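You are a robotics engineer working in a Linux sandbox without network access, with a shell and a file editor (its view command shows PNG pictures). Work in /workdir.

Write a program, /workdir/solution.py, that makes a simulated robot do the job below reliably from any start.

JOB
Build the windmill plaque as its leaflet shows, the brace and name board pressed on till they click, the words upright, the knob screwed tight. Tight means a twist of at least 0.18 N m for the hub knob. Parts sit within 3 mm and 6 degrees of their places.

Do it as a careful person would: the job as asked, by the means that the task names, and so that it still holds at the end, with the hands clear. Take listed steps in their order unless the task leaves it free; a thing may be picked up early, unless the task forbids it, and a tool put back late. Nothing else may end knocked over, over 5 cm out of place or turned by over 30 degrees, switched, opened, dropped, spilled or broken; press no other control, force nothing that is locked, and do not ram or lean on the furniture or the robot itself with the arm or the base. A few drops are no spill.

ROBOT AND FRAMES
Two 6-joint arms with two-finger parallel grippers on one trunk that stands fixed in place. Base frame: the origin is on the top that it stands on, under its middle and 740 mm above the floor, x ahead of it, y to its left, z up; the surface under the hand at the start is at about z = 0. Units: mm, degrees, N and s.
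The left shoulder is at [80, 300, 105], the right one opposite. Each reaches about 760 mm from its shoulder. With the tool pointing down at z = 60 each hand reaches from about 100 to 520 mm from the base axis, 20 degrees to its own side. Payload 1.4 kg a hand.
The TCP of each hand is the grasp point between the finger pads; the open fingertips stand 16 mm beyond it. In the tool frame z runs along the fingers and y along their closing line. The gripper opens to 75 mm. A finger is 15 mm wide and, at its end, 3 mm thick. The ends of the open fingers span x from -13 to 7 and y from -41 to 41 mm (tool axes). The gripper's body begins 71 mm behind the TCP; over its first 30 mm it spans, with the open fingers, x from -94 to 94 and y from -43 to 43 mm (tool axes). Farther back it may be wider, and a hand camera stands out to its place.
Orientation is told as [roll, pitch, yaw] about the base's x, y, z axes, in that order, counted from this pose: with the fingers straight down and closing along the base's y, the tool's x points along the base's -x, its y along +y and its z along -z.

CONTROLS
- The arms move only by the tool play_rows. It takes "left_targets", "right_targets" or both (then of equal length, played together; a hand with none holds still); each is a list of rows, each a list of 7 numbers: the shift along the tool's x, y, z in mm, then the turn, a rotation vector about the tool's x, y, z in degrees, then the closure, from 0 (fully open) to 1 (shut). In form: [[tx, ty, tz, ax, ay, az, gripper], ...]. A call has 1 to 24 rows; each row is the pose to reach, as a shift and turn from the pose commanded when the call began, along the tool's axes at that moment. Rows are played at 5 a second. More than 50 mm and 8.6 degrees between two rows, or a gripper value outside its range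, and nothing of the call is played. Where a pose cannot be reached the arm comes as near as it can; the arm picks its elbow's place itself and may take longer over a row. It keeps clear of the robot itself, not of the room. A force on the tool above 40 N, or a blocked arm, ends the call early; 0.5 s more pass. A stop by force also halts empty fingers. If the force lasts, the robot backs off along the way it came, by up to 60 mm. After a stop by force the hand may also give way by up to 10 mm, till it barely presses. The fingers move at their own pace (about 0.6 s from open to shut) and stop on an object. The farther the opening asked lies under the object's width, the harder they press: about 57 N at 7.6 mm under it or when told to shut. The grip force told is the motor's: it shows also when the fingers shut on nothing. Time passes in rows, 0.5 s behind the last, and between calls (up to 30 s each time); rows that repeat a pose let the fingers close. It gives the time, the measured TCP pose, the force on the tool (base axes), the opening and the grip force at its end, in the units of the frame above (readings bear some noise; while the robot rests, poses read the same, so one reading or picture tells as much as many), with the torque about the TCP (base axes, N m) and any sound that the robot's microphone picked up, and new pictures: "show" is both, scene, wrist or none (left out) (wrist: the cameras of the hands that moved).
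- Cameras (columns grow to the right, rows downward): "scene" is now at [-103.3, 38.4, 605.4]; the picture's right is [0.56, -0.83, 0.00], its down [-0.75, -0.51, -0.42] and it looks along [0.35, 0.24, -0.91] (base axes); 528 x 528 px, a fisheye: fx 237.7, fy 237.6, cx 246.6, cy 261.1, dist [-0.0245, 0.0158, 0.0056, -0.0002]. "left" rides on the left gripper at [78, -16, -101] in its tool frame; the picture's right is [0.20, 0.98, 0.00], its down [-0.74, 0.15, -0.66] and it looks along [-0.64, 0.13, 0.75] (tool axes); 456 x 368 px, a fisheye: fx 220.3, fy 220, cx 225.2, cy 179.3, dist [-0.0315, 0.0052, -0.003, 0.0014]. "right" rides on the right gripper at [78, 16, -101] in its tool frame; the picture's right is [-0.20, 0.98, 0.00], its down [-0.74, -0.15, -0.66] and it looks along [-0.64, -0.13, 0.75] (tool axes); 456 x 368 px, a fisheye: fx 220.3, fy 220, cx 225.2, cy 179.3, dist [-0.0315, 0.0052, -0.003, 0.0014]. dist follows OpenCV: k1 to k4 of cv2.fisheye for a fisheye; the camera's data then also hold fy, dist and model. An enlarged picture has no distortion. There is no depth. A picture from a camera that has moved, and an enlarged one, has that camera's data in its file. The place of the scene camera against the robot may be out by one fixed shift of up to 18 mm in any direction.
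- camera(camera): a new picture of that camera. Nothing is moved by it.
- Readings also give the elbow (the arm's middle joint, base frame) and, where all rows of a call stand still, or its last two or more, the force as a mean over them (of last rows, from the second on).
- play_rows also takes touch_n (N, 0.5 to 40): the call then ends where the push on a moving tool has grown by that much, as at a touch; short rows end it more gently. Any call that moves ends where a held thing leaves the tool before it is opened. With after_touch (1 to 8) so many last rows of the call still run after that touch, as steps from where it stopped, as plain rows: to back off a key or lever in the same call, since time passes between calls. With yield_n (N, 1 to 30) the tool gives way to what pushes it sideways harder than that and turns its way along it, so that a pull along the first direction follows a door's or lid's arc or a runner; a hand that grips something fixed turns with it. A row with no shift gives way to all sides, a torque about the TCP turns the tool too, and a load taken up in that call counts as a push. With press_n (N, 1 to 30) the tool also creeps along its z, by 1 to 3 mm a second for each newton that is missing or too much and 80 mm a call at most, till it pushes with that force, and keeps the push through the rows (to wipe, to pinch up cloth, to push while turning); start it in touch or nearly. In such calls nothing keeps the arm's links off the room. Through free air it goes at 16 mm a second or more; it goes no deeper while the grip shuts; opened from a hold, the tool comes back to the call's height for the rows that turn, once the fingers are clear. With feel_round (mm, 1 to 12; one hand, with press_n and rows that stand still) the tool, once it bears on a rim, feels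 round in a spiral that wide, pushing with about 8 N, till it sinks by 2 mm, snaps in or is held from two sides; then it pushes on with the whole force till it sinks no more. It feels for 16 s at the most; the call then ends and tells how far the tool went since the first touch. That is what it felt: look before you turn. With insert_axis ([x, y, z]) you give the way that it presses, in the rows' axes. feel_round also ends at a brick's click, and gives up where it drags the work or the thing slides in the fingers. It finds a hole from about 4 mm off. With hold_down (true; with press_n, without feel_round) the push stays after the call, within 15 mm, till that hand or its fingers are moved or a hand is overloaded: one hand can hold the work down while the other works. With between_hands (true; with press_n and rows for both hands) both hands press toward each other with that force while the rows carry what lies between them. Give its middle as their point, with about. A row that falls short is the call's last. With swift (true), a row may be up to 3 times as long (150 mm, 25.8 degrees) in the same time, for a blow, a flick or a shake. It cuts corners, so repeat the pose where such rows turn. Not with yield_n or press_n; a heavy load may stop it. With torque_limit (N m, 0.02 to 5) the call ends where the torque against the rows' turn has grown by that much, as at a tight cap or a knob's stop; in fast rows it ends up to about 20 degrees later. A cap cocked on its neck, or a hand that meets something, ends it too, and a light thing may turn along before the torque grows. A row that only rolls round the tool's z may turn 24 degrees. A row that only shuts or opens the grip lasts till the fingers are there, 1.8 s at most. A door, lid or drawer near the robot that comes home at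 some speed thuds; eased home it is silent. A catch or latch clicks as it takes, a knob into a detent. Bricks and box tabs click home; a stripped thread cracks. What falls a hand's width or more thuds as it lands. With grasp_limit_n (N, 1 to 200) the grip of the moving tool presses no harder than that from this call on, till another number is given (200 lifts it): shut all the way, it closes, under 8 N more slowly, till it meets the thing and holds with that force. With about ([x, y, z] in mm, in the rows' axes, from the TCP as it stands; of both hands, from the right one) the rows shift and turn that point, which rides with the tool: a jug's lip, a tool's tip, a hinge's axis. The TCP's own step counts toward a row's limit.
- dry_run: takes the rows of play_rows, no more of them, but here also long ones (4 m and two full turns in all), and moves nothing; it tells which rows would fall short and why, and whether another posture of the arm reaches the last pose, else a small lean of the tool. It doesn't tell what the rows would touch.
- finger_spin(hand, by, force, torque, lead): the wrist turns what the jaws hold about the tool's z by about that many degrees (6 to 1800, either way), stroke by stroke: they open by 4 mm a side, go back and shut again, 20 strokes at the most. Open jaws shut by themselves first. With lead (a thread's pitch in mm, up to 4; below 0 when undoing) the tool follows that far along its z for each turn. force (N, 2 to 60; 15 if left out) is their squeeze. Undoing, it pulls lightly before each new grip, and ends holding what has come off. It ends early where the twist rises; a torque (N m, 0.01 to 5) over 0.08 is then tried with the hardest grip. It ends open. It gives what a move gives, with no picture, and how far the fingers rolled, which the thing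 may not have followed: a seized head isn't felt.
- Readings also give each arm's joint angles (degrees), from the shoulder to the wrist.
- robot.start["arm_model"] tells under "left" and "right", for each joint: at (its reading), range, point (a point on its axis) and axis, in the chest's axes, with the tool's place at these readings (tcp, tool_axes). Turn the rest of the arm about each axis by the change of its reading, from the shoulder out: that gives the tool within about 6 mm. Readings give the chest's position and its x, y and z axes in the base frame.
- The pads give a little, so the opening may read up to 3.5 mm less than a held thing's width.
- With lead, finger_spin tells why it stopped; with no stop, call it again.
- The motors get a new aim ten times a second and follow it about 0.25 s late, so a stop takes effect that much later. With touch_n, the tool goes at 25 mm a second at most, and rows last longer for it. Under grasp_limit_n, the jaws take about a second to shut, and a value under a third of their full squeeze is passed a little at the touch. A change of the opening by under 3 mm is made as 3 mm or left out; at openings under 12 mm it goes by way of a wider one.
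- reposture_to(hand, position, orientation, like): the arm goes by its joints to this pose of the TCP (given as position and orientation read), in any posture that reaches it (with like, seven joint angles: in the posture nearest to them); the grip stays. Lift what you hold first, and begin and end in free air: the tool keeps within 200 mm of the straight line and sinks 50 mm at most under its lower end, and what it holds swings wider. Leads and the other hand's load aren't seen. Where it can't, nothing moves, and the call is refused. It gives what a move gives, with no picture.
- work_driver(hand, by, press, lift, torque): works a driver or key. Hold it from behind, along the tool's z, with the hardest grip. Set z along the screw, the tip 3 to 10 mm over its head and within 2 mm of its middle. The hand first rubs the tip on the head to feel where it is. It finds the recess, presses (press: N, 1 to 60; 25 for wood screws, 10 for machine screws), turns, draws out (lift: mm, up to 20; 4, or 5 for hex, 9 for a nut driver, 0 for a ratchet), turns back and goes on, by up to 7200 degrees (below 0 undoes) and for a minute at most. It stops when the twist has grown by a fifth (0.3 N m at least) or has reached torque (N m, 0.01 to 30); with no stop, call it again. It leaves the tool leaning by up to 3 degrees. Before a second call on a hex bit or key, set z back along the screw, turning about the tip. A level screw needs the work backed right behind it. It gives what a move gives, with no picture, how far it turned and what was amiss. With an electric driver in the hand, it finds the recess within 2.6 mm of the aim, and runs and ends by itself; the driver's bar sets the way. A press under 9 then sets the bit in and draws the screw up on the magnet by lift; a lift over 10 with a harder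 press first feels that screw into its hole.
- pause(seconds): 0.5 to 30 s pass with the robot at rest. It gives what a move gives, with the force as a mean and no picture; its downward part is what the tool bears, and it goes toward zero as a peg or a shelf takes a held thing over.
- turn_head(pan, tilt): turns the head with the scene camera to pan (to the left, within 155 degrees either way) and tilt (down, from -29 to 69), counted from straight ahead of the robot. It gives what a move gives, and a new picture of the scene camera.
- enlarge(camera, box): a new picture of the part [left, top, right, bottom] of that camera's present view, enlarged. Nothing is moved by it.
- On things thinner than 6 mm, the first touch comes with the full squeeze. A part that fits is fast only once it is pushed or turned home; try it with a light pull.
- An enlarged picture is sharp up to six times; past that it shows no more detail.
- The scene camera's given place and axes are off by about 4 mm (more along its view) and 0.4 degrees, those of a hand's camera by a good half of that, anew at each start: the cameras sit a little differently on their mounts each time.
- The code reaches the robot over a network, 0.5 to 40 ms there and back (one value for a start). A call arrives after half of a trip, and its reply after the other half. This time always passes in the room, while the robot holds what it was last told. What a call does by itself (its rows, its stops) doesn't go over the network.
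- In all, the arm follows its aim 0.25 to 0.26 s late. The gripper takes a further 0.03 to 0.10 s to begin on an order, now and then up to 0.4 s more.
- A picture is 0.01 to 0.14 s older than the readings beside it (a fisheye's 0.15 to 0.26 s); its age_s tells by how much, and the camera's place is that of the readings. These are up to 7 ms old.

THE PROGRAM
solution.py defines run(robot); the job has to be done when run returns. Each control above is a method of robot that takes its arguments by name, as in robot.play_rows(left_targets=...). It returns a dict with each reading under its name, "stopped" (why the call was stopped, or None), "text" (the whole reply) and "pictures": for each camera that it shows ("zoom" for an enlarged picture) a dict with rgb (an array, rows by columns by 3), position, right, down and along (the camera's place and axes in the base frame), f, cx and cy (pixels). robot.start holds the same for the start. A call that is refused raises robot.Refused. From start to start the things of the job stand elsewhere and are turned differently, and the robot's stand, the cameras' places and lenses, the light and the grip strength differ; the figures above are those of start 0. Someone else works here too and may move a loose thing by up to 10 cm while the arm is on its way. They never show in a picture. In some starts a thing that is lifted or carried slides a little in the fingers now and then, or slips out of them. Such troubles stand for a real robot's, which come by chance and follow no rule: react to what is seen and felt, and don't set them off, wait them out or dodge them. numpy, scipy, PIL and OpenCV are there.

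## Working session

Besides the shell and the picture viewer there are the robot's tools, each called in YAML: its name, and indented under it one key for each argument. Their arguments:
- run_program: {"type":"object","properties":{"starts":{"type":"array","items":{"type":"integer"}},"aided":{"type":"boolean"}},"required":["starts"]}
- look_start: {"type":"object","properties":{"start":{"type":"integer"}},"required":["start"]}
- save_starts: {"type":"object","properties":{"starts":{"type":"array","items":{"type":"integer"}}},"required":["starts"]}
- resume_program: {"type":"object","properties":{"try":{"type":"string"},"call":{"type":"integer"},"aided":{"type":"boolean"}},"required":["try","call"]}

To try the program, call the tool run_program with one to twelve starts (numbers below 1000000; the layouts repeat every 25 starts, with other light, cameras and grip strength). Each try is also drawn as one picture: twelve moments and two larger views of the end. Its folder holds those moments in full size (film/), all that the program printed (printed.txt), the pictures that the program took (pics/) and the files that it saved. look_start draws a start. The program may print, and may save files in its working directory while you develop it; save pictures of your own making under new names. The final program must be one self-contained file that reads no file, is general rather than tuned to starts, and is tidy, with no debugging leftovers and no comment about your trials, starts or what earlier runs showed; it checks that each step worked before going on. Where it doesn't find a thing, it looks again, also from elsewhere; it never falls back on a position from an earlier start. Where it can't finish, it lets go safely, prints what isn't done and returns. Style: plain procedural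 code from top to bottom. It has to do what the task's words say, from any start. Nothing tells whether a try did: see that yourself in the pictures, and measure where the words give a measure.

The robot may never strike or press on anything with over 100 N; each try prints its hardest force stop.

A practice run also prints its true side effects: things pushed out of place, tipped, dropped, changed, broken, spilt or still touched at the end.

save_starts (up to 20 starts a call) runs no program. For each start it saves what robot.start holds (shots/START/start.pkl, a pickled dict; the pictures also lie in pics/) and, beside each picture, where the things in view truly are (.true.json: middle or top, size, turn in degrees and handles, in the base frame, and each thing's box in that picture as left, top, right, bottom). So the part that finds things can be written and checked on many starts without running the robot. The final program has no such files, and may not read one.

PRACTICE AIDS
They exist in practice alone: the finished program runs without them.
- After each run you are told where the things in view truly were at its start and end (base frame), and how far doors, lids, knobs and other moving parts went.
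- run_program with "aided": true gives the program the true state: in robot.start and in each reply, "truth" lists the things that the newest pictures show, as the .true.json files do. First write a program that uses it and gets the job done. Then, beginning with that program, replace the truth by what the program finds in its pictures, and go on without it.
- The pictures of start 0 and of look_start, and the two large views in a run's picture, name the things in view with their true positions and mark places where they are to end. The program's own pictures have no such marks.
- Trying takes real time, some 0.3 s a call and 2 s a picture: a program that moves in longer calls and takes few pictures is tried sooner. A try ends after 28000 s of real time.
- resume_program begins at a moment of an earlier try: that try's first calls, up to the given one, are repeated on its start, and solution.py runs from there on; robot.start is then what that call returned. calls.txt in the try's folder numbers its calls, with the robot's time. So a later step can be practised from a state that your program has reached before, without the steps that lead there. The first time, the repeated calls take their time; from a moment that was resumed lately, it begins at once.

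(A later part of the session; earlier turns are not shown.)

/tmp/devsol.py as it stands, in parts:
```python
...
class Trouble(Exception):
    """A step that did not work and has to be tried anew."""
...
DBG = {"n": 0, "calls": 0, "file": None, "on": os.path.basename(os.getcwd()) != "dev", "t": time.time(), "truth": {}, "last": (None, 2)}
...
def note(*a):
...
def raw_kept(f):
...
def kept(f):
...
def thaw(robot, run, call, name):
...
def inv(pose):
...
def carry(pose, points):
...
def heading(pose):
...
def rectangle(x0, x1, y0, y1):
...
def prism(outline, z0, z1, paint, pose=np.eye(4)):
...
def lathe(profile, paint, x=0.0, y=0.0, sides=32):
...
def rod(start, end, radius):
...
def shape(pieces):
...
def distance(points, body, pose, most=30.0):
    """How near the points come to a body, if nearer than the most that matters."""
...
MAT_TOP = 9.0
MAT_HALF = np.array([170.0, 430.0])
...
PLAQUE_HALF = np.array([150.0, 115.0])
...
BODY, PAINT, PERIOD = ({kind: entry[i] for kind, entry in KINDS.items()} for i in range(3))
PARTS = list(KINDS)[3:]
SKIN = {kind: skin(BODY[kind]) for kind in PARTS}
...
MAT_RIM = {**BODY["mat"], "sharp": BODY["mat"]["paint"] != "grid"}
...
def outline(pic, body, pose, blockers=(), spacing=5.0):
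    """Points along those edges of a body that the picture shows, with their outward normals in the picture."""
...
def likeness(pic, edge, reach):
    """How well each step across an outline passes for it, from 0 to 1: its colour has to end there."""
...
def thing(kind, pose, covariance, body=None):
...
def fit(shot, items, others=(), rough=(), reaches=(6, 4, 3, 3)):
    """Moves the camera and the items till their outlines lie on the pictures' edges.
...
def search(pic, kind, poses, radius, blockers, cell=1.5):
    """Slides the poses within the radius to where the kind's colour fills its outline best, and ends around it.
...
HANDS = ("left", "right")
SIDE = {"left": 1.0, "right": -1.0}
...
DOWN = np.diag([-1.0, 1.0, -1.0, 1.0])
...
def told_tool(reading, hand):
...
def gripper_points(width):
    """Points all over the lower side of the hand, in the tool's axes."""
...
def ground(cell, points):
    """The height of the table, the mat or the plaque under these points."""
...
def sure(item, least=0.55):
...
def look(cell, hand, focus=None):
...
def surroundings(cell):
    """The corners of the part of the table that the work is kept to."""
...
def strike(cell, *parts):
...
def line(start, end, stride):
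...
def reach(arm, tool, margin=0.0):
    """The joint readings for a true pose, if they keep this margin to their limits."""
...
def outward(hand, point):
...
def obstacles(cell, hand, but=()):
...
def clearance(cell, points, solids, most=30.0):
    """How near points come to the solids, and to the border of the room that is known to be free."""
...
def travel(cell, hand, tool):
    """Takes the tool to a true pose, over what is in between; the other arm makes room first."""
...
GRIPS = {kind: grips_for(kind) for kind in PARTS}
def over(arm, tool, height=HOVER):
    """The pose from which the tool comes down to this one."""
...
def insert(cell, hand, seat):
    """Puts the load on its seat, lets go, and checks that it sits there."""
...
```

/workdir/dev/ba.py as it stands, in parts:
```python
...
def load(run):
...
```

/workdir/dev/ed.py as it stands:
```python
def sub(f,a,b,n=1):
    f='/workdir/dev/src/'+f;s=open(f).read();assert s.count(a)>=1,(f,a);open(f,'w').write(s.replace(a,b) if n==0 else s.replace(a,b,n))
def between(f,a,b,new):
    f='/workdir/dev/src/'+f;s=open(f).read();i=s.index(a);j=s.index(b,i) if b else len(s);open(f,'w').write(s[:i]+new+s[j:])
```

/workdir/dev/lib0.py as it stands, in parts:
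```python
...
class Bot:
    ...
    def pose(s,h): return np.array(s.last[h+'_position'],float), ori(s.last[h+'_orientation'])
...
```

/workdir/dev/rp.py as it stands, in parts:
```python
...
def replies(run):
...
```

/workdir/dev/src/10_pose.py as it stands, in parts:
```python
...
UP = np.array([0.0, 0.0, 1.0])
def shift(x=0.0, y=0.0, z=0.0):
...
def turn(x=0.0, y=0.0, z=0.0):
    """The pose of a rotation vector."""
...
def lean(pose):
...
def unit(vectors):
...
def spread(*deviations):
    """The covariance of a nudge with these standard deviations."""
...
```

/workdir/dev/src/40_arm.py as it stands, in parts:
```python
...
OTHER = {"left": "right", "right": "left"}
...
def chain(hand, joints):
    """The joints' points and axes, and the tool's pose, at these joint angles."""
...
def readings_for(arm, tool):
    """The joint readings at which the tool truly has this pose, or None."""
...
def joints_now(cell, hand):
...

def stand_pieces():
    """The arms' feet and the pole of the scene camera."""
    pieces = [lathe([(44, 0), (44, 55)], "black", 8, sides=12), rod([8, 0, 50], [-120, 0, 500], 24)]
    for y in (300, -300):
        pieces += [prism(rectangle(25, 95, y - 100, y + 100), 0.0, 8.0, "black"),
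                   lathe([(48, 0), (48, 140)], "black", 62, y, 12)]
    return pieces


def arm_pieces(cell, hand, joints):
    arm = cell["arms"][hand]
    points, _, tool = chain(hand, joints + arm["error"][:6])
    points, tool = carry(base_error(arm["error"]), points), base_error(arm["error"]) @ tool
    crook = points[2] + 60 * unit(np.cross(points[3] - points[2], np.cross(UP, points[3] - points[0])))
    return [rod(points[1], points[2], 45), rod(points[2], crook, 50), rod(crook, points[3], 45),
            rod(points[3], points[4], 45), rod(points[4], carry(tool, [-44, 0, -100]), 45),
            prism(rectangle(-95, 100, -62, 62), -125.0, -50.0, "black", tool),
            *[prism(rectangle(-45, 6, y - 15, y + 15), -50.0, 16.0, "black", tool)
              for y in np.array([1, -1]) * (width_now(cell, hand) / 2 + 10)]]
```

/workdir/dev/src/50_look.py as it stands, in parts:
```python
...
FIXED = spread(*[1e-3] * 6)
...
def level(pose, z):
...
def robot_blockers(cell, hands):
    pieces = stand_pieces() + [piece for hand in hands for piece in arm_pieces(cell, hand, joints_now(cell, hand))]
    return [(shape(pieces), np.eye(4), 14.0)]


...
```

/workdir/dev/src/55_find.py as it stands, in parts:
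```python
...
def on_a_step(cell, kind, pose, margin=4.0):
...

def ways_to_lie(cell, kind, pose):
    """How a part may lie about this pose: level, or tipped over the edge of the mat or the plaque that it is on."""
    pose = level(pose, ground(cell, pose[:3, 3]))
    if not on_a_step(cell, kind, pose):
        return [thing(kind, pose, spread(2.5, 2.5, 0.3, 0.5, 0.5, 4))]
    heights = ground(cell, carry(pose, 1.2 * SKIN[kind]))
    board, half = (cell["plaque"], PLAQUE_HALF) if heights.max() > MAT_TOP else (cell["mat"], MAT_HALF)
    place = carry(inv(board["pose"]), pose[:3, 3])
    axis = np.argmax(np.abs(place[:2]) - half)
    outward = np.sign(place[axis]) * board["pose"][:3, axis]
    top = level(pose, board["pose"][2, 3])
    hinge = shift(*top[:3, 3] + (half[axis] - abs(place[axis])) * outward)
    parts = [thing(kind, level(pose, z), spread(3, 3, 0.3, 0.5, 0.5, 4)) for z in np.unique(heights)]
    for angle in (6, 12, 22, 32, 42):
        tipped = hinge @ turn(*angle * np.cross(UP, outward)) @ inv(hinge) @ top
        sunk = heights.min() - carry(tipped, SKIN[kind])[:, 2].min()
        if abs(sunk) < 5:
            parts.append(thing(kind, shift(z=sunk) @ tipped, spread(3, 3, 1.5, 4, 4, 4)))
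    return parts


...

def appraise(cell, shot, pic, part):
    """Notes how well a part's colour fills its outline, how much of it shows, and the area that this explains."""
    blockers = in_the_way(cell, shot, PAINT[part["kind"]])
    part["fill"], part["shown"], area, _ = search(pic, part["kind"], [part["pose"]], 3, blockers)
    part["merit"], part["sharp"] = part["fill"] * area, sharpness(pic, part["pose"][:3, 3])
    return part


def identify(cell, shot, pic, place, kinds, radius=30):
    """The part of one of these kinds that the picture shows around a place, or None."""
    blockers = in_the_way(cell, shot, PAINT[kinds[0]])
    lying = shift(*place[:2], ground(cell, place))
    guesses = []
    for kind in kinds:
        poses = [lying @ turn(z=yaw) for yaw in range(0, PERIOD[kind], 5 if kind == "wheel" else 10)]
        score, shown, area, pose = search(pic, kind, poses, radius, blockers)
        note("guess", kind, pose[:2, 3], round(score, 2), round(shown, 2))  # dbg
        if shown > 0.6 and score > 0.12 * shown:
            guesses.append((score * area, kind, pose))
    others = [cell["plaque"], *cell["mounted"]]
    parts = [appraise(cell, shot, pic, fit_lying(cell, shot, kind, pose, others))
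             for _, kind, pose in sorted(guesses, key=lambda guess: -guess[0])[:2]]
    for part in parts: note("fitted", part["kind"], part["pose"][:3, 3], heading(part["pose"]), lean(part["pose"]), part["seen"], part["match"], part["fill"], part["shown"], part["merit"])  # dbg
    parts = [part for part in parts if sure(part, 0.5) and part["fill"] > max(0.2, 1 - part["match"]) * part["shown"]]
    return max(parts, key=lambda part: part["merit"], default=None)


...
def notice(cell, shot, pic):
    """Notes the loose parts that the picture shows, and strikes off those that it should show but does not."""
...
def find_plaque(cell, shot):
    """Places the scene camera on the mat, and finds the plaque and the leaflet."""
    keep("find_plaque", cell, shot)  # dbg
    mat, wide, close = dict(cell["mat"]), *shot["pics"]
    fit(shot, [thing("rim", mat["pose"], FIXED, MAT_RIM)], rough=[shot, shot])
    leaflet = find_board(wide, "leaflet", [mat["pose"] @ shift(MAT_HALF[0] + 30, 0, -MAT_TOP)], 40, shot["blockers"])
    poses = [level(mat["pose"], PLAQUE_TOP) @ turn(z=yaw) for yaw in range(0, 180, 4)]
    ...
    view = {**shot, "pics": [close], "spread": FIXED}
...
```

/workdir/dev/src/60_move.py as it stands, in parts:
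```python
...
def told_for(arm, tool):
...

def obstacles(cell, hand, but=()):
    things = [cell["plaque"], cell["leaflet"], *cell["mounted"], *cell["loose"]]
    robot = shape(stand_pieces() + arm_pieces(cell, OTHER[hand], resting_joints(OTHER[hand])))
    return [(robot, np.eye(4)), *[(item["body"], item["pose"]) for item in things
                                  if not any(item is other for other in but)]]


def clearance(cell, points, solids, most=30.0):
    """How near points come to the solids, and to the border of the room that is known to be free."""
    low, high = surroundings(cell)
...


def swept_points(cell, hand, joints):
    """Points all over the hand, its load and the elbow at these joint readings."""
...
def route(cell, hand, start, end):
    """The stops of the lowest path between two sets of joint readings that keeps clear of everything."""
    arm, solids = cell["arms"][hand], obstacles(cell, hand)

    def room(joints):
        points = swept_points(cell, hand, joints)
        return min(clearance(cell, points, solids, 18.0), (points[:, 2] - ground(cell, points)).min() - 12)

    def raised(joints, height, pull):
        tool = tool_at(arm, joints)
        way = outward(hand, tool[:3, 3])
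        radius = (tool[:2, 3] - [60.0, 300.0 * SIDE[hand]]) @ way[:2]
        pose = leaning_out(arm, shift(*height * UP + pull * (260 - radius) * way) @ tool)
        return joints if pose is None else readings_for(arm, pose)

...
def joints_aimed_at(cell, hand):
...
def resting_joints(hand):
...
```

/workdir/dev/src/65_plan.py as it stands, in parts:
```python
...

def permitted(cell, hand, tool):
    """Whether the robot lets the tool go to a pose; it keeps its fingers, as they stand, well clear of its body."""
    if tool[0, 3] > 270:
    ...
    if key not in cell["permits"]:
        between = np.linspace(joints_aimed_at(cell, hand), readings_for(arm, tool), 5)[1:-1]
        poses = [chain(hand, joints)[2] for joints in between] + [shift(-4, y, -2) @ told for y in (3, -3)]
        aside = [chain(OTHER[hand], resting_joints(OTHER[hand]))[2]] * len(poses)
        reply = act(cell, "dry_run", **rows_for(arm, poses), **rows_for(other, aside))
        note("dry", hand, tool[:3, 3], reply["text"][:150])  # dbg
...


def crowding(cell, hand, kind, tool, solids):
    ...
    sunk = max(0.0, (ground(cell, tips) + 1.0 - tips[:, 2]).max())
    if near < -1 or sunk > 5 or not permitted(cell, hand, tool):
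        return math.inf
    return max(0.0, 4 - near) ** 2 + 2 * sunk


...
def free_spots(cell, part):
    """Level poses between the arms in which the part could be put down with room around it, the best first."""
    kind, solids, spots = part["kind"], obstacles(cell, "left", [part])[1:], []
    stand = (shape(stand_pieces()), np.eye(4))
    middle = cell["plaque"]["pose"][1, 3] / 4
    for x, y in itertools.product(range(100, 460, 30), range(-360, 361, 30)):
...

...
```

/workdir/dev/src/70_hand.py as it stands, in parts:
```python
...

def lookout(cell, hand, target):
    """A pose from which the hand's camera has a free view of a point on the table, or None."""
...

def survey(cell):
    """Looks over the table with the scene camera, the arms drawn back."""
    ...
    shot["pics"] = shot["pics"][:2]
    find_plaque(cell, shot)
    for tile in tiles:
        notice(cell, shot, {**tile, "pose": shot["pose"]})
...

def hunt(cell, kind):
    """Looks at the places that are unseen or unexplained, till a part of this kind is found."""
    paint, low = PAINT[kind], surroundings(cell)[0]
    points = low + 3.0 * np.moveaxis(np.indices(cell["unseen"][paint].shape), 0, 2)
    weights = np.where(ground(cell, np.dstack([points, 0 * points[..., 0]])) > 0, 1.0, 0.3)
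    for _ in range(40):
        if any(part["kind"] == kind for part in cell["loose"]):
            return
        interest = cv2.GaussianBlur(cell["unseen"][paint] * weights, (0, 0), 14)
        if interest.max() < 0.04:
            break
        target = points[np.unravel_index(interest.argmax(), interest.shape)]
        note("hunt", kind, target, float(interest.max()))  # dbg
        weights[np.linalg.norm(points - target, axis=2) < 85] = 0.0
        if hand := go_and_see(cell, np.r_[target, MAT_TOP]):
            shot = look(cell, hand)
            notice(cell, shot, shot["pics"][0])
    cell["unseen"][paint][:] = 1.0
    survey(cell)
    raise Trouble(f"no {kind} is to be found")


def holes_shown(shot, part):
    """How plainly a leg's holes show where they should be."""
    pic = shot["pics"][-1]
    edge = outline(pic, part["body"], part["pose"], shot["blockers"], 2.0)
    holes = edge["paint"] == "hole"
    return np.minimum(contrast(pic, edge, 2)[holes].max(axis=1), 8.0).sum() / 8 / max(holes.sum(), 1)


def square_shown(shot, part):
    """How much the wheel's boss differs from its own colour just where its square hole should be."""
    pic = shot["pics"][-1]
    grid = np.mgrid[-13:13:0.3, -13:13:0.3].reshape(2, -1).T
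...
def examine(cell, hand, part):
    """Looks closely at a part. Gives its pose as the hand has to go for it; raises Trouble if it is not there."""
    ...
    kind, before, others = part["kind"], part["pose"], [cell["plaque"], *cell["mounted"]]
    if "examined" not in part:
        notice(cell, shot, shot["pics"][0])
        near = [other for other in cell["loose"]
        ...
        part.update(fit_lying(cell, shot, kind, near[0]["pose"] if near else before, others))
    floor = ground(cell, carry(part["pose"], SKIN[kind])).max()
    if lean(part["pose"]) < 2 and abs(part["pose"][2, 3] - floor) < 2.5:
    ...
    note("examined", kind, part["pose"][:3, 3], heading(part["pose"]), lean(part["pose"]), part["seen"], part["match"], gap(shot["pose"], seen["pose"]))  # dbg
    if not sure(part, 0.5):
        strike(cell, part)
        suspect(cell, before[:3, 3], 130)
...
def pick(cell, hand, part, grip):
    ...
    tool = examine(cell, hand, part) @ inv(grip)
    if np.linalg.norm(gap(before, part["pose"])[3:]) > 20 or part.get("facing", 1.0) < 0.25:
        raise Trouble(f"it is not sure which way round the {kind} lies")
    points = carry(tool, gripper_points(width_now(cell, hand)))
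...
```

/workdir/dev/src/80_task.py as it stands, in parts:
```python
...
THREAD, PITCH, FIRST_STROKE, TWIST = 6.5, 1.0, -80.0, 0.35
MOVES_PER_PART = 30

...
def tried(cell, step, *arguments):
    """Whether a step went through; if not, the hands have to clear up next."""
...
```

View /workdir/pics/m.png

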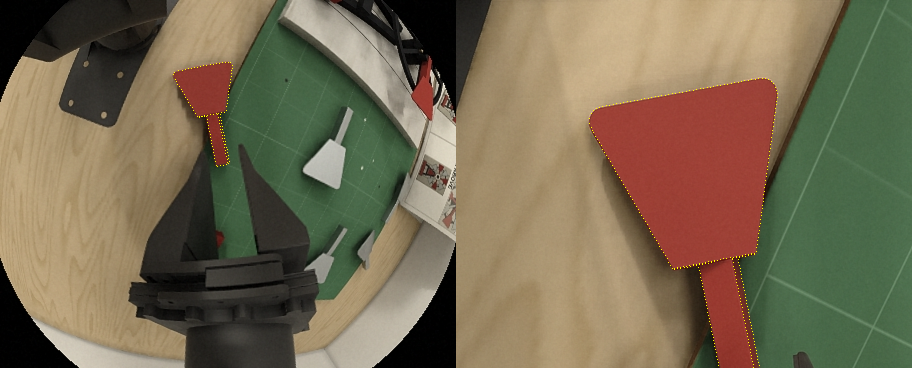

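```bash
cd /workdir/dev; python3 - <<'EOF'
from g1 import *
f=sorted(glob.glob('../runs/030_start9/keep/0324_*advance*'))[0]
(cell,),_=kept(f);part=cell['loose'][-1];hand='right'
print(cell['mat']['pose'][:2,3],heading(cell['mat']['pose']))
solids=obstacles(cell,hand,[part])
for cost,grip in GRIPS['red sail'][:28]:
    tool=part['pose']@inv(grip)
    if reach(cell['arms'][hand],tool,2.5) is None: continue
    above=over(cell['arms'][hand],tool)
    points = gripper_points(22)
    fingers, rest_of_hand = points[points[:, 2] > -20], points[points[:, 2] <= -20]
    poses = [tool, *line(tool, above, 17.0)]
    near = clearance(cell, np.vstack([carry(pose, fingers) for pose in poses]), solids, 8.0)
    bulk = np.vstack([carry(pose, rest_of_hand) for pose in poses]);tips = carry(tool, fingers)
    print('%.0f'%cost,'near %.1f'%near,'bulk %.1f'%(clearance(cell, bulk, solids, 14.0) - 6),'floor %.1f'%((bulk[:, 2] - ground(cell, bulk)).min() - 10),'sunk %.1f'%(ground(cell, tips) + 1.0 - tips[:, 2]).max())
EOF
cat src/20_solids.py
```

```text
[ 326.72 -123.69] 0.21959163561543094
3 near 8.0 bulk -50.8 floor 34.0 sunk -6.5
5 near 8.0 bulk -35.4 floor 35.2 sunk -9.0
5 near 8.0 bulk -48.1 floor 24.9 sunk -6.6
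13 near 8.0 bulk -15.6 floor 24.9 sunk -6.9
13 near 8.0 bulk -46.1 floor 0.7 sunk -6.7
20 near 8.0 bulk -2.0 floor 19.9 sunk -6.2
24 near 8.0 bulk -43.2 floor 39.5 sunk -6.7
24 near 8.0 bulk -43.8 floor 31.0 sunk -7.8
25 near 8.0 bulk -42.1 floor 26.1 sunk -8.6
26 near 8.0 bulk -40.0 floor 33.6 sunk -6.9
26 near 8.0 bulk -44.2 floor 18.2 sunk -7.9
28 near 8.0 bulk -36.8 floor 38.7 sunk -9.2
28 near 8.0 bulk -33.3 floor 33.5 sunk -10.2
34 near 8.0 bulk -44.4 floor 8.9 sunk -7.1
34 near 8.0 bulk -51.1 floor -5.4 sunk -8.2
# ---------------------------------------------------------------- solids

def rectangle(x0, x1, y0, y1):
    return np.array([[x0, y0], [x1, y0], [x1, y1], [x0, y1]], float)


def circle(radius, x=0.0, y=0.0, sides=32):
    angles = np.arange(sides) * 2 * np.pi / sides
    return np.c_[x + radius * np.cos(angles), y + radius * np.sin(angles)]


def at_height(outline, z):
    return np.c_[outline, np.full(len(outline), float(z))]


def loft(rings, paint, pose=np.eye(4)):
    """A convex solid through rings of corners, listed from the bottom up and anticlockwise.

    Each of its edges holds its two ends and the normals of the two faces that meet there.
    """
    rings = carry(pose, np.array(rings))
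    ahead = np.roll(rings, -1, axis=1)
    sides = unit(np.cross(ahead[1:] - rings[:-1], rings[1:] - ahead[:-1]))
    ends = unit(np.cross(rings, ahead).sum(axis=1))
    count = rings.shape[1]
    layers = np.concatenate([np.tile(-ends[0], (1, count, 1)), sides, np.tile(ends[-1], (1, count, 1))])
    edges = [np.stack([rings, ahead, layers[:-1], layers[1:]], axis=2),
             np.stack([rings[:-1], rings[1:], sides, np.roll(sides, 1, axis=1)], axis=2)]
    normals = np.vstack([sides.reshape(-1, 3), -ends[0], ends[-1]])
    anchors = np.vstack([rings[:-1].reshape(-1, 3), rings[0, 0], rings[-1, 0]])
    return {"edges": np.vstack([edge.reshape(-1, 4, 3) for edge in edges]), "paint": paint,
            "planes": np.c_[normals, (normals * anchors).sum(axis=1)], "corners": rings.reshape(-1, 3)}


def prism(outline, z0, z1, paint, pose=np.eye(4)):
    return loft([at_height(outline, z0), at_height(outline, z1)], paint, pose)


def lathe(profile, paint, x=0.0, y=0.0, sides=32):
    return loft([at_height(circle(radius, x, y, sides), z) for radius, z in profile], paint)


def rod(start, end, radius):
    way = unit(np.subtract(end, start))
    pose = shift(*start)
    pose[:3, :3] = Rotation.align_vectors([way], [UP])[0].as_matrix()
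    return prism(circle(radius, sides=8), -0.8 * radius, math.dist(start, end) + 0.8 * radius, "black", pose)


def drawn(outline, z, paint):
    """A line on a top face: it shows where that face does, and hides nothing."""
    points = at_height(outline, z)
    normals = np.tile(UP, (len(points) - 1, 1))
    return {"edges": np.stack([points[:-1], points[1:], normals, normals], axis=1), "paint": paint}


def pierced(outer, inner, z0, z1, paint, hole_paint):
    """The pieces of a prism with a hole: the edges of both walls, and the sectors that hide what lies behind."""
    wall = prism(inner, z0, z1, paint)["edges"][:2 * len(inner)]
    wall[:, 2:, :2] *= -1
    pieces = [{"edges": prism(outer, z0, z1, paint)["edges"], "paint": paint}, {"edges": wall, "paint": hole_paint}]
    share = len(outer) // len(inner)
    for i in range(len(inner)):
        arc = np.roll(outer, -share * i, axis=0)[:share + 1]
        sector = prism(np.vstack([inner[i], arc, inner[(i + 1) % len(inner)]]), z0, z1, paint)
        pieces.append({**sector, "edges": sector["edges"][:0]})
    return pieces


def shape(pieces):
    edges = np.vstack([piece["edges"] for piece in pieces])
    fold = (edges[:, 2] * edges[:, 3]).sum(axis=1)
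    solids = [piece for piece in pieces if "planes" in piece]
    most = max(len(solid["planes"]) for solid in solids)
    centres = np.array([solid["corners"].mean(axis=0) for solid in solids])
    return {"edges": edges,
            "paint": np.repeat([piece["paint"] for piece in pieces], [len(piece["edges"]) for piece in pieces]),
            "sharp": (fold < 0.5) | (fold > 0.99999),
            "planes": np.array([np.resize(solid["planes"], (most, 4)) for solid in solids]),
            "corners": [solid["corners"] for solid in solids],
            "centres": centres,
            "radii": np.array([np.linalg.norm(solid["corners"] - centre, axis=1).max()
                               for solid, centre in zip(solids, centres)])}


def hidden(body, pose, eye, points, margin=0.0):
    """Which points the body, grown by the margin, hides from the eye."""
    back = inv(pose)
    eye, points = carry(back, eye), carry(back, points)
    ways, centres = points - eye, body["centres"] - eye
    lengths = (ways ** 2).sum(axis=1, keepdims=True)
    reach = ways @ centres.T
    share = np.clip(reach / lengths, 0.0, 1.0)
    miss = (centres ** 2).sum(axis=1) - share * (2 * reach - share * lengths)
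    rows, solids = np.nonzero(miss < (body["radii"] + 2 * margin) ** 2)
    planes = body["planes"][solids]
    near = (body["planes"] @ np.r_[eye, -1.0] - margin)[solids]
    far = np.einsum("nkj,nj->nk", planes[..., :3], points[rows]) - planes[..., 3] - margin
    with np.errstate(divide="ignore", invalid="ignore"):
        crossing = near / (near - far)
    enter = np.where(near > 0, np.where(far > 0, 1.0, crossing), 0.0).max(axis=1)
    leave = np.where(far > 0, crossing, 1.0).min(axis=1)
    out = np.zeros(len(points), bool)
    out[rows[enter < leave]] = True
    return out


def skin(body, spacing=7.0):
    """Points spread over the edges of a body."""
    shares = np.linspace(0, 1, 24)[:, None, None]
    points = (body["edges"][:, 0] * (1 - shares) + body["edges"][:, 1] * shares).reshape(-1, 3)
    points = points[np.argsort(points[:, 2], kind="stable")]
    return points[np.unique(np.floor(points / spacing), axis=0, return_index=True)[1]]


def distance(points, body, pose, most=30.0):
    """How near the points come to a body, if nearer than the most that matters."""
    points = carry(inv(pose), points)
    rows, solids = np.nonzero(cdist(points, body["centres"]) < body["radii"] + most)
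    planes = body["planes"][solids]
    return (np.einsum("nkj,nj->nk", planes[..., :3], points[rows]) - planes[..., 3]).max(axis=1).min(initial=most)
```

```bash
cd /workdir; cat > /tmp/e.py <<'EOF'
import sys; sys.path.insert(0,'/workdir/dev')
from ed import *
between('40_arm.py','def stand_pieces():','def arm_pieces(','''def stand_pieces(cell):
    """The arms' feet and the pole of the scene camera."""
    x, y = np.mean([arm["error"][6:8] for arm in cell["arms"].values()], axis=0)
    pieces = [lathe([(44, 0), (44, 55)], "black", x + 8, y, 12), rod([x + 8, y, 50], [x - 120, y, 500], 24)]
    for foot in (y + 300, y - 300):
        pieces += [prism(rectangle(x + 25, x + 95, foot - 100, foot + 100), 0.0, 8.0, "black"),
                   lathe([(48, 0), (48, 140)], "black", x + 62, foot, 12)]
    return pieces


''')
sub('50_look.py','pieces = stand_pieces() + [piece for hand in hands for piece in arm_pieces(cell, hand, joints_now(cell, hand))]\n    return [(shape(pieces), np.eye(4), 14.0)]',
 'pieces = [piece for hand in hands for piece in arm_pieces(cell, hand, joints_now(cell, hand))]\n    return [(shape(stand_pieces(cell) + pieces), np.eye(4), 14.0)]')
between('60_move.py','def obstacles(','def clearance(','''def obstacles(cell, hand, but=()):
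    """All solids (body, pose) that the hand may meet: first the stand, then the other arm, then the things."""
    robot = stand_pieces(cell), arm_pieces(cell, OTHER[hand], resting_joints(OTHER[hand]))
    things = [cell["plaque"], cell["leaflet"], *cell["mounted"], *cell["loose"]]
    return [*[(shape(pieces), np.eye(4)) for pieces in robot],
            *[(item["body"], item["pose"]) for item in things if not any(item is other for other in but)]]


''')
sub('60_move.py','''    """The stops of the lowest path between two sets of joint readings that keeps clear of everything."""
    arm, solids = cell["arms"][hand], obstacles(cell, hand)

    def room(joints):
        points = swept_points(cell, hand, joints)
        return min(clearance(cell, points, solids, 18.0), (points[:, 2] - ground(cell, points)).min() - 12)
''','''    """The stops of the lowest path between two sets of joint readings that keeps clear of everything.

    It may come about as near to the stand as its ends are.
    """
    arm, (stand, *solids) = cell["arms"][hand], obstacles(cell, hand)
    leeway = 10 - min(distance(swept_points(cell, hand, joints), *stand, 10.0) for joints in (start, end))

    def room(joints):
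        points = swept_points(cell, hand, joints)
        return min(clearance(cell, points, solids, 18.0), distance(points, *stand, 18.0) + leeway,
                   (points[:, 2] - ground(cell, points)).min() - 12)
''')
sub('65_plan.py','def permitted(cell, hand, tool):\n    """Whether the robot lets the tool go to a pose; it keeps','def permitted(cell, hand, tool, *on_the_way):\n    """Whether the robot lets the tool go to a pose; it keeps')
sub('65_plan.py','''        between = np.linspace(joints_aimed_at(cell, hand), readings_for(arm, tool), 5)[1:-1]
        poses = [chain(hand, joints)[2] for joints in between] + [shift(-4, y, -2) @ told for y in (3, -3)]
''','''        between = np.linspace(joints_aimed_at(cell, hand), readings_for(arm, tool), 5)[1:-1]
        poses = [chain(hand, joints)[2] for joints in between] + [told_for(arm, pose) for pose in on_the_way]
        poses += [shift(-4, y, -2) @ told for y in (3, -3)]
''')
sub('65_plan.py','clearance(cell, bulk, solids, 14.0) - 6','clearance(cell, bulk, solids[1:], 14.0) - 6')
sub('65_plan.py','not permitted(cell, hand, tool):\n        return math.inf','not permitted(cell, hand, tool, above):\n        return math.inf')
sub('65_plan.py','''    kind, solids, spots = part["kind"], obstacles(cell, "left", [part])[1:], []
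    stand = (shape(stand_pieces()), np.eye(4))
''','''    kind, (stand, _, *solids), spots = part["kind"], obstacles(cell, "left", [part]), []
''')
# survey
sub('55_find.py','''    """Places the scene camera on the mat, and finds the plaque and the leaflet."""''','''    """Finds the bare plaque and the leaflet in the scene camera's wide and enlarged pictures."""''')
sub('55_find.py','''    fit(shot, [thing("rim", mat["pose"], FIXED, MAT_RIM)], rough=[shot, shot])
''','')
sub('70_hand.py','''    find_plaque(cell, shot)
    for tile''','''    fit(shot, [thing("rim", cell["mat"]["pose"], FIXED, MAT_RIM)], rough=[shot, shot])
    if not cell["mounted"]:
        find_plaque(cell, shot)
    for tile''')
# tipped parts
between('55_find.py','def ways_to_lie(','def appraise(','''def nearest_rim(cell, place):
    """Of the nearest edge of the mat or the plaque: how far ahead it is, the way out over it, and its height."""
    rims = []
    for board, half in ((cell["mat"]["pose"], MAT_HALF), (cell["plaque"]["pose"], PLAQUE_HALF)):
        local = carry(inv(board), place)[:2]
        axis = np.argmax(np.abs(local) - half)
        rims.append((half[axis] - abs(local[axis]), np.sign(local[axis]) * board[:3, axis], board[2, 3]))
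    return min(rims, key=lambda rim: abs(rim[0]))


def ways_to_lie(cell, kind, pose):
    """How a part may lie about this pose: level, or tipped over the edge of the mat or the plaque that it is on."""
    flat = level(pose, ground(cell, pose[:3, 3]))
    if not on_a_step(cell, kind, flat):
        return [thing(kind, flat, spread(2.5, 2.5, 0.3, 0.5, 0.5, 4))]
    heights = ground(cell, carry(flat, 1.2 * SKIN[kind]))
    ahead, way, z = nearest_rim(cell, pose[:3, 3])
    top = level(pose, z)
    hinge = shift(*top[:3, 3] + ahead * way)
    parts = [thing(kind, level(pose, z), spread(3, 3, 0.3, 0.5, 0.5, 4)) for z in np.unique(heights)]
    for angle in (6, 12, 22, 32, 42):
        tipped = hinge @ turn(*angle * np.cross(UP, way)) @ inv(hinge) @ top
        sunk = heights.min() - carry(tipped, SKIN[kind])[:, 2].min()
        if abs(sunk) < 5:
            parts.append(thing(kind, shift(z=sunk) @ tipped, spread(3, 3, 1.5, 4, 4, 4)))
    return parts + [thing(kind, pose, spread(3, 3, 1.5, 4, 4, 4))] * (lean(pose) > 2)


def fit_lying(cell, shot, kind, pose, others):
    """A part fitted from a rough pose."""
    trials = ways_to_lie(cell, kind, pose)
    for trial in trials:
        fit({**shot, "spread": FIXED}, [trial], others, [trial])
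        points = carry(trial["pose"], SKIN[kind])
        trial["sunk"] = (ground(cell, points - 4 * unit(points - points.mean(axis=0))) - points[:, 2]).max() > 4
    return max(trials, key=lambda trial: trial["match"] - 0.04 * (lean(trial["pose"]) > 2) - 0.3 * trial["sunk"])


''')
sub('55_find.py','''    lying = shift(*place[:2], ground(cell, place))
    guesses = []
    for kind in kinds:
        poses = [lying @ turn(z=yaw) for yaw in range(0, PERIOD[kind], 5 if kind == "wheel" else 10)]
''','''    ahead, way, z = nearest_rim(cell, place)
    stances = [shift(*place[:2], ground(cell, place))]
    if abs(ahead) < 30:
        stances += [shift(*place[:2], z - 1) @ turn(*angle * np.cross(UP, way)) for angle in (15, 30)]
    guesses = []
    for kind in kinds:
        yaws = range(0, PERIOD[kind], 5 if kind == "wheel" else 10)
        poses = [stance @ turn(z=yaw) for stance in stances for yaw in yaws]
''')
EOF
python3 /tmp/e.py; cd dev; cat src/10_pose.py | grep -A8 -E 'def (lean|heading)'; python3 - <<'EOF'
from env import *
DBG['say']=True
for f in [glob.glob('../runs/030_start4/keep/0588_*notice*')[0],glob.glob('../runs/030_start4/keep/0304_*notice*')[0]]:
    (cell,shot,pic),_=kept(f);t=time.time()
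    notice(cell,shot,pic);print(time.time()-t,[(p['kind'],p['pose'][:3,3],lean(p['pose'])) for p in cell['loose']])
EOF
```

```text
def heading(pose):
    return math.degrees(math.atan2(pose[1, 0], pose[0, 0]))


def lean(pose):
    return math.degrees(math.acos(np.clip(pose[2, 2], -1.0, 1.0)))


def unit(vectors):
    return vectors / (np.linalg.norm(vectors, axis=-1, keepdims=True) + 1e-12)


def spread(*deviations):
guess silver sail [ 572.  -262.7] 0.07 0.11
guess cover [ 593.  -229.7] 0.02 0.04
guess silver sail [ 525.5 -436.7] 0.23 1.0
guess cover [ 524.  -447.2] -0.17 1.0
fitted silver sail [ 524.52 -433.67   11.26] 27.88 26.36 55 0.64 0.10037482 1.0 160.14523
0.717871904373169 [('knob', array([74.44, 87.22,  0.  ]), 0.0016591774519746612), ('cover', array([178.36, 240.6 ,   5.82]), 12.322052597233828)]
guess leg [ 200.  -193.7] -0.24 0.47
guess brace [ 266.  -181.7] -0.19 0.32
guess wheel [ 266.  -184.7] -0.44 0.54
guess knob [ 266.  -184.7] -0.11 0.26
guess name board [ 342.5 -495.2] 0.39 0.5
guess red sail [ 330.5 -481.7] 0.75 0.83
fitted red sail [ 331.18 -485.26   21.91] 128.67 33.71 27 0.47 0.5180012 0.63203436 428.7823
guess name board [ 204.5 -255.2] -0.01 0.01
guess red sail [ 216.5 -255.2] 0.13 0.14
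guess silver sail [ 317.  -267.2] 0.71 0.83
guess cover [ 327.5 -291.2] 0.7 1.0
fitted silver sail [ 315.45 -266.62    8.97] -89.76 0.04 43 0.95 0.71898574 0.8325816 2493.3977
fitted cover [ 325.79 -292.51    8.97] -0.06 0.03 33 0.50 0.6973022 1.0 2060.6672
1.7847678661346436 [('knob', array([74.44, 87.22,  0.  ]), 0.0016591774519746612), ('red sail', array([ 186.4 , -237.2 ,    8.68]), 10.76120181511145), ('cover', array([178.36, 240.6 ,   5.82]), 12.322052597233828), ('silver sail', array([ 488.88, -267.17,    8.94]), 0.014004560592606687), ('silver sail', array([ 317.18, -266.  ,    8.99]), 0.01748698394957475)]
```

```bash
cd /workdir/dev; python3 - <<'EOF'
from env import *
(cell,shot,pic),_=kept(glob.glob('../runs/030_start4/keep/0588_*notice*')[0])
arm=cell['arms']['right'];target=np.array([530,-433,9.]);way=outward('right',target);swing=math.degrees(math.atan2(way[1],way[0]))
print(pic['pose'][:3,3],math.degrees(math.acos(unit(pic['pose'][:3,3]-target)[2])))
for away in (90,110,130,150,200):
  for roll in (0,75,-75):
    for pitch in range(0,50,4):
        tool=shift(*target)@turn(z=swing)@turn(y=-pitch)@shift(z=away)@turn(z=roll)@DOWN
        if reach(arm,tool,3.) is not None:
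            c=(tool@arm['mount'])[:3,3]-target
            print(away,roll,pitch,'z %.0f'%tool[2,3],c,'%.0f'%math.degrees(math.acos(unit(c)[2])));break
EOF
```

```text
[ 345.79 -375.7   185.65] 47.52044561209756
90 0 12 z 97 [-104.47   46.59  169.12] 34
90 75 8 z 98 [-77.75 -49.46 182.2 ] 27
90 -75 8 z 98 [ -7.83  82.49 186.61] 24
110 0 16 z 115 [-120.86   51.23  180.04] 36
110 75 12 z 117 [-93.84 -44.91 197.04] 28
110 -75 12 z 117 [-24.29  87.15 203.62] 24
130 0 16 z 134 [-126.17   52.73  199.27] 34
130 75 12 z 136 [-97.84 -43.77 216.61] 26
130 -75 12 z 136 [-28.29  88.28 223.19] 23
150 0 16 z 153 [-131.47   54.23  218.49] 33
150 75 16 z 153 [-117.49  -38.21  229.57] 28
150 -75 16 z 153 [-48.45  93.99 238.29] 24
200 0 20 z 197 [-162.26   62.95  255.09] 34
200 75 20 z 197 [-149.11  -29.27  268.83] 29
200 -75 20 z 197 [-80.73 103.12 279.66] 25
```

```bash
cd /workdir; cat > /tmp/e.py <<'EOF'
import sys; sys.path.insert(0,'/workdir/dev')
from ed import *
between('70_hand.py','def lookout(','def survey(','''def lookout(cell, hand, target, roll=0):
    """A pose from which the hand's camera has a free view of a point on the table, or None.

    With the hand rolled, the camera looks from the side.
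    """
    arm, way = cell["arms"][hand], outward(hand, target)
    facing = shift(*target) @ turn(z=math.degrees(math.atan2(way[1], way[0])))
    solids = obstacles(cell, hand)
    for yaw, away, pitch in itertools.product({roll: 1, 0: 1}, (150, 200, 260), (0, 10, 20, 30, 45)):
        tool = facing @ turn(y=-pitch) @ shift(z=away) @ turn(z=yaw) @ DOWN
        if tool[2, 3] > 130 and (joints := reach(arm, tool, 3.0)) is not None:
            if clearance(cell, swept_points(cell, hand, joints), solids) > 25 and permitted(cell, hand, tool):
                return tool
    return None


def go_and_see(cell, target, roll=0):
    """Takes the nearer hand that can to where it sees a point on the table; gives that hand, or None."""
    for hand in HANDS if target[1] > 0 else HANDS[::-1]:
        tool = lookout(cell, hand, target, roll)
        if tool is not None:
            travel(cell, hand, tool)
            return hand
    return None


'''.replace('{roll: 1, 0: 1}','(roll, 0)'))
between('70_hand.py','def hunt(','def holes_shown(','''def hunt(cell, kind):
    """Looks at the places that are unseen or unexplained, from several sides, till a part of this kind is found."""
    unseen_by = cell["unseen"]
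    points = surroundings(cell)[0] + 3.0 * np.moveaxis(np.indices(unseen_by[PAINT[kind]].shape), 0, 2)
    floor = ground(cell, np.dstack([points, 0 * points[..., 0]]))
    for roll, least in ((0, 0.4), (75, 0.04), (-75, 0.4)):
        weights = np.select([floor == MAT_TOP, floor < MAT_TOP], [1.0, 0.3], 0.5 * (PAINT[kind] != "white"))
        for _ in range(30):
            if any(part["kind"] == kind for part in cell["loose"]):
                return
            interest = cv2.GaussianBlur((unseen_by[PAINT[kind]] + 0.05 * sum(unseen_by.values())) * weights, (0, 0), 14)
            if interest.max() < least:
                break
            target = points[np.unravel_index(interest.argmax(), interest.shape)]
            note("hunt", kind, roll, target, float(interest.max()))  # dbg
            weights[np.linalg.norm(points - target, axis=2) < 85] = 0.0
            if hand := go_and_see(cell, np.r_[target, MAT_TOP], roll):
                shot = look(cell, hand)
                notice(cell, shot, shot["pics"][0])
    unseen_by[PAINT[kind]][:] = 1.0
    survey(cell)
    raise Trouble(f"no {kind} is to be found")


def ends_shown(shot, part):
    """How plainly a part ends where it should; a bar that has slid along its length still fits its long sides."""
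    pic = shot["pics"][-1]
    edge = outline(pic, part["body"], part["pose"], shot["blockers"], 2.0)
    ends = edge["rim"] & (np.abs(unit(edge["across"]) @ part["pose"][:3, 0]) > 0.4)
    return likeness(pic, edge, 3)[ends].max(axis=1).mean() if ends.sum() > 15 else 1.0


''')
between('70_hand.py','''    if "examined" not in part:
        notice(cell, shot, shot["pics"][0])''','''    floor = ground(cell, carry(part["pose"], SKIN[kind])).max()''','''    rough = before
    if "examined" not in part:
        notice(cell, shot, shot["pics"][0])
        near = [other for other in cell["loose"]
                if other["kind"] == kind and math.dist(other["pose"][:3, 3], before[:3, 3]) < 25]
        strike(cell, part, *near[:1])
        cell["loose"].append(part)
        rough = near[0]["pose"] if near else before
    if "examined" not in part or on_a_step(cell, kind, rough):
        part.update(fit_lying(cell, shot, kind, rough, others))
''')
sub('70_hand.py','''    if not sure(part, 0.5):
        strike(cell, part)''','''    note("ends", kind, ends_shown(seen, part))  # dbg
    if not sure(part, 0.5) or ends_shown(seen, part) < 0.0:
        strike(cell, part)''')
EOF
python3 /tmp/e.py; cd dev; cat > g2.py <<'EOF'
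from env import *
import env
res=[]
for run in sys.argv[1:]:
  for f in sorted(glob.glob(f'../runs/{run}/keep/*examine*')):
    a,_=raw_kept(f)
    if a[2]['kind'] not in('leg','brace','name board') and int(os.path.basename(f)[:4])%3: continue
    (cell,shot,part),_=kept(f)
    part=next((p for p in cell['loose'] if np.array_equal(p['pose'],part['pose'])),part)
    env.look=lambda *a:shot; env.notice=lambda *a:None
    log=[];env.note=lambda *a:log.append(a)
    try: examine(cell,shot['hand'],part)
    except Trouble as e: pass
    e=[l[2] for l in log if l[0]=='ends'][0]
    res.append((part['kind'],round(float(e),2),round(part['match'],2),run[-2:],os.path.basename(f)[:4]))
for k in PARTS:
    r=sorted([x for x in res if x[0]==k],key=lambda x:x[1]);print(k,len(r),[tuple(map(str,x[1:])) for x in r[:7]])
EOF
time python3 g2.py 030_start6 030_start0 030_start14 029_start1 030_start3
```

```text
leg 36 [('0.04', '0.69', 't6', '0026'), ('0.08', '0.6', 't6', '0041'), ('0.1', '0.75', 't6', '0033'), ('0.11', '0.73', 't6', '0063'), ('0.16', '0.59', 't6', '0054'), ('0.4', '0.78', 't1', '0076'), ('0.6', '0.41', 't1', '0026')]
brace 15 [('0.87', '0.85', 't6', '0156'), ('0.87', '0.79', 't3', '0120'), ('0.88', '0.87', 't6', '0152'), ('0.88', '0.81', 't6', '0160'), ('0.88', '0.91', 't1', '0115'), ('0.88', '0.7', 't3', '0115'), ('0.88', '0.82', 't3', '0124')]
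name board 18 [('0.89', '0.85', 't3', '0184'), ('0.92', '0.86', 't3', '0245'), ('0.93', '0.9', 't3', '0180'), ('0.95', '0.82', '14', '0159'), ('0.95', '0.92', 't1', '0180'), ('0.95', '0.87', 't3', '0159'), ('0.96', '0.91', 't0', '0169')]
wheel 6 [('0.9', '0.79', 't0', '0207'), ('0.91', '0.84', 't3', '0276'), ('0.92', '0.87', '14', '0228'), ('0.92', '0.85', 't1', '0213'), ('0.92', '0.84', 't1', '0222'), ('0.93', '0.87', '14', '0219')]
red sail 23 [('0.78', '0.64', 't0', '0264'), ('0.87', '0.78', 't1', '0447'), ('0.92', '0.91', 't3', '0417'), ('0.96', '0.92', 't0', '0330'), ('0.96', '0.86', 't0', '0396'), ('0.96', '0.85', 't1', '0285'), ('0.96', '0.89', 't3', '0375')]
silver sail 15 [('0.65', '0.85', 't3', '0669'), ('0.69', '0.84', 't0', '0438'), ('0.71', '0.79', 't3', '0537'), ('0.73', '0.84', '14', '0531'), ('0.75', '0.82', '14', '0459'), ('0.75', '0.7', 't1', '0612'), ('0.76', '0.89', 't0', '0465')]
cover 3 [('0.7', '0.73', 't3', '0756'), ('0.79', '0.89', 't1', '0717'), ('0.93', '0.9', 't0', '0645')]
knob 1 [('0.94', '0.83', 't0', '0711')]
real	0m37.207s
user	1m5.789s
sys	0m2.129s
```

```bash
cd /workdir; cat > /tmp/e.py <<'EOF'
import sys; sys.path.insert(0,'/workdir/dev')
from ed import *
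sub('70_hand.py','ends_shown(seen, part) < 0.0','ends_shown(seen, part) < 0.3')
sub('70_hand.py','''[3:]) > 20 or part.get("facing", 1.0) < 0.25:
        raise Trouble(f"it is not sure which way round the {kind} lies")''','''[3:]) > 9 or part.get("facing", 1.0) < 0.25:
        raise Trouble(f"it is not sure how the {kind} lies")''')
sub('80_task.py','MOVES_PER_PART = 30','MOVES_PER_PART = 26')
EOF
python3 /tmp/e.py; cat dev/x/k5.py; cat > dev/x/go.py <<'EOF'
def run(robot):
    import json
    run, call, n = json.load(open("/workdir/dev/x/go.json"))
    cell, = thaw(robot, run, call, "advance")
    goal = len(cell["mounted"]) + n
    for _ in range(14):
        tried(cell, next_move)
        if len(cell["mounted"]) >= goal: break
    print(len(cell["mounted"]), goal, cell["trouble"])
EOF
ls runs/030_start9/keep | grep advance | sed -n 12,24p | tr '\n' ' '; ls runs/030_start4/keep | grep advance | sed -n 24,32p| tr '\n' ' '; sed -n 322,330p runs/030_start9/calls.txt | cut -c1-120;  sed -n 573,578p runs/030_start4/calls.txt | cut -c1-120
```

```text
def tell(cell, hand, tag):
    r = act(cell, "camera", camera=hand)
    t = {x["name"]: x for x in r["truth"]}
    k, p = t.get("hub knob", {}), t.get("pallet plaque", {})
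    rd = cell["reading"]
    note("T", tag, k.get("centre"), k.get("yaw"), k.get("tilt"), k.get("foot_top_z"), "P", p.get("centre"), p.get("yaw"), "W", t.get("slotted wheel", {}).get("yaw"), t.get("white hub cover", {}).get("yaw"), "F", rd[hand + "_force"], rd[hand + "_wrist_torque"], rd[hand + "_width"], cell["heard"])


plain_note = note
def note(*a):
    plain_note(*a)
    if a[0] in ("stroke", "sails", "verify"): tell(DBG["cell"], "right", a[0])


def run(robot):
    cell, hand, seat, span = thaw(robot, "023_start1", 831, "insert")
    DBG["cell"] = cell
    insert(cell, hand, seat)
    tighten(cell)
    straighten(cell)
    tell(cell, "right", "end")
0229_0099_advance.pkl 0268_0115_advance.pkl 0276_0119_advance.pkl 0307_0133_advance.pkl 0324_0139_advance.pkl 0326_0140_advance.pkl 0332_0146_advance.pkl 0373_0162_advance.pkl 0381_0168_advance.pkl 0414_0182_advance.pkl 0454_0202_advance.pkl 0456_0203_advance.pkl 0508_0229_advance.pkl 0462_0211_advance.pkl 0503_0227_advance.pkl 0508_0231_advance.pkl 0539_0245_advance.pkl 0542_0249_advance.pkl 0575_0263_advance.pkl 0652_0309_advance.pkl 0783_0375_advance.pkl 0913_0441_advance.pkl 322 384.4 s play_rows
323 384.4 s camera
324 384.5 s enlarge
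325 387.8 s play_rows
326 389.3 s play_rows
327 390.7 s play_rows
328 393.5 s play_rows
329 393.5 s camera
330 397.1 s play_rows
573 694.0 s play_rows
574 694.0 s camera
575 694.0 s enlarge
576 696.7 s play_rows
577 696.7 s camera
578 697.3 s dry_run
```

```bash
cd /workdir; cat > dev/x/go.py <<'EOF'
def run(robot):
    import json, re
    def when(run, call):
        return float(open(f"/workdir/runs/{run}/calls.txt").read().splitlines()[call - 1].split()[1])
    t = robot.start.get("t") or float(re.search(r"\bt: ([\d.]+)", robot.start["text"])[1])
    run, call, n = min(json.load(open("/workdir/dev/x/go.json")), key=lambda e: abs(when(*e[:2]) - t))
    cell, = thaw(robot, run, call, "advance")
    goal = len(cell["mounted"]) + n
    for _ in range(14):
        tried(cell, next_move)
        if len(cell["mounted"]) >= goal: break
    print(run, len(cell["mounted"]), goal, cell["trouble"])
EOF
echo '[["030_start9",324,1],["030_start4",575,3],["030_start6",184,1]]' > dev/x/go.json; python3 dev/build.py dev/x/go.py; cd dev; python3 - <<'EOF'
from rp import replies
r=replies('030_start9')
x=[e for e in (r.values() if isinstance(r,dict) else r)][323]
print(type(x), [ (list(y.keys())[:8] if isinstance(y,dict) else y) for y in x] if not isinstance(x,dict) else x.keys())
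print(x[-1]['text'][:300] if not isinstance(x,dict) else '')
EOF
```

```text
2359 lines
<class 'tuple'> ['enlarge', ['camera', 'box'], ['stopped', 'text', '2.85 times; it has an f, cx and cy of its own']]
2.85 times; it has an f, cx and cy of its own
```

```bash
cd /workdir; ls runs/030_start9/pics | grep -E '^(32[0-9]|1[0-9][0-9])_' | tail -4; cat > dev/x/go.py <<'EOF'
def run(robot):
    import json, re
    def far(run, call):
        cell = raw_kept(sorted(glob.glob("/workdir/runs/%s/keep/%04d_*_advance.pkl" % (run, call)))[0])[0][0]
        if "t" in robot.start: return abs(cell["reading"]["t"] - robot.start["t"])
        eye = list(robot.start["pictures"].values())[0]["position"]
        return min(math.dist(eye, carry(told_tool(cell["reading"], h), [78, -16 * SIDE[h], -101])) for h in HANDS)
    run, call, n = min(json.load(open("/workdir/dev/x/go.json")), key=lambda e: far(*e[:2]))
    cell, = thaw(robot, run, call, "advance")
    goal = len(cell["mounted"]) + n
    for _ in range(14):
        tried(cell, next_move)
        if len(cell["mounted"]) >= goal: break
    print(run, len(cell["mounted"]), goal, cell["trouble"])
EOF
python3 dev/build.py dev/x/go.py
```

```text
327_right.json
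327_right.png
328_zoom.json
328_zoom.png
2361 lines
```

resume_program:
  try: "030_start9"
  call: 324

```text
start 9: the program ran to its end; ended at 695 s after 253 calls; force stops 0; side effects: none; picture: runs/031_start9/film.png
truly, at the start (base frame, mm): pallet plaque middle [340.0, -120.0, 52.0], turned -90.0 degrees; tower leg middle [430.0, 81.0, 15.0], turned -1.0 degrees; tower leg middle [430.0, 35.0, 15.0], turned 1.0 degrees; slotted wheel middle [491.0, 224.0, 17.0], turned 46.0 degrees; red windmill sail middle [173.0, -353.0, 16.0], turned 124.0 degrees; silver windmill sail middle [501.0, -328.0, 19.0], turned 85.0 degrees; red windmill sail middle [226.0, -503.0, 19.0], turned -94.0 degrees; silver windmill sail middle [307.0, -320.0, 19.0], turned -89.0 degrees; red windmill sail middle [341.0, -544.0, 19.0], turned -1.0 degrees; silver windmill sail middle [393.0, -450.0, 19.0], turned -93.0 degrees; red windmill sail middle [413.0, -325.0, 19.0], turned 103.0 degrees; silver windmill sail middle [500.0, -437.0, 19.0], turned 144.0 degrees; white hub cover middle [246.0, 190.0, 15.0], turned 148.0 degrees; tower brace middle [305.0, 75.0, 15.0], turned -86.0 degrees; red name board middle [232.0, 280.0, 15.0], turned -19.0 degrees; hub knob middle [31.0, 92.0, 15.0], turned 153.0 degrees
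truly, at the end (base frame, mm): pallet plaque middle [340.0, -120.0, 52.0], turned -90.0 degrees; tower leg middle [272.0, -89.0, 31.0], turned -15.0 degrees; tower leg middle [272.0, -151.0, 31.0], turned 15.0 degrees; slotted wheel middle [380.0, -120.0, 63.0], turned 0.0 degrees; red windmill sail middle [379.0, -61.0, 70.0], turned 91.0 degrees; silver windmill sail middle [501.0, -328.0, 19.0], turned 85.0 degrees; red windmill sail middle [226.0, -503.0, 19.0], turned -94.0 degrees; silver windmill sail middle [307.0, -320.0, 19.0], turned -89.0 degrees; red windmill sail middle [341.0, -544.0, 19.0], turned -1.0 degrees; red windmill sail middle [380.0, -179.0, 70.0], turned -89.0 degrees; white hub cover middle [246.0, 190.0, 15.0], turned 148.0 degrees; tower brace middle [262.0, -120.0, 43.0], turned -90.0 degrees; red name board middle [214.0, -120.0, 43.0], turned -90.0 degrees; hub knob middle [31.0, 92.0, 15.0], turned 153.0 degrees; green project board middle [350.0, -120.0, 5.0], turned -90.0 degrees; tea towel middle [258.0, 493.0, 17.0], its own corners [[384.0, 495.0, 2.0], [289.0, 503.0, 1.0], [135.0, 425.0, 1.0], [207.0, 534.0, 15.0]], 19% lying open
030_start9 7 7 the red sail does not go onto its seat
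```

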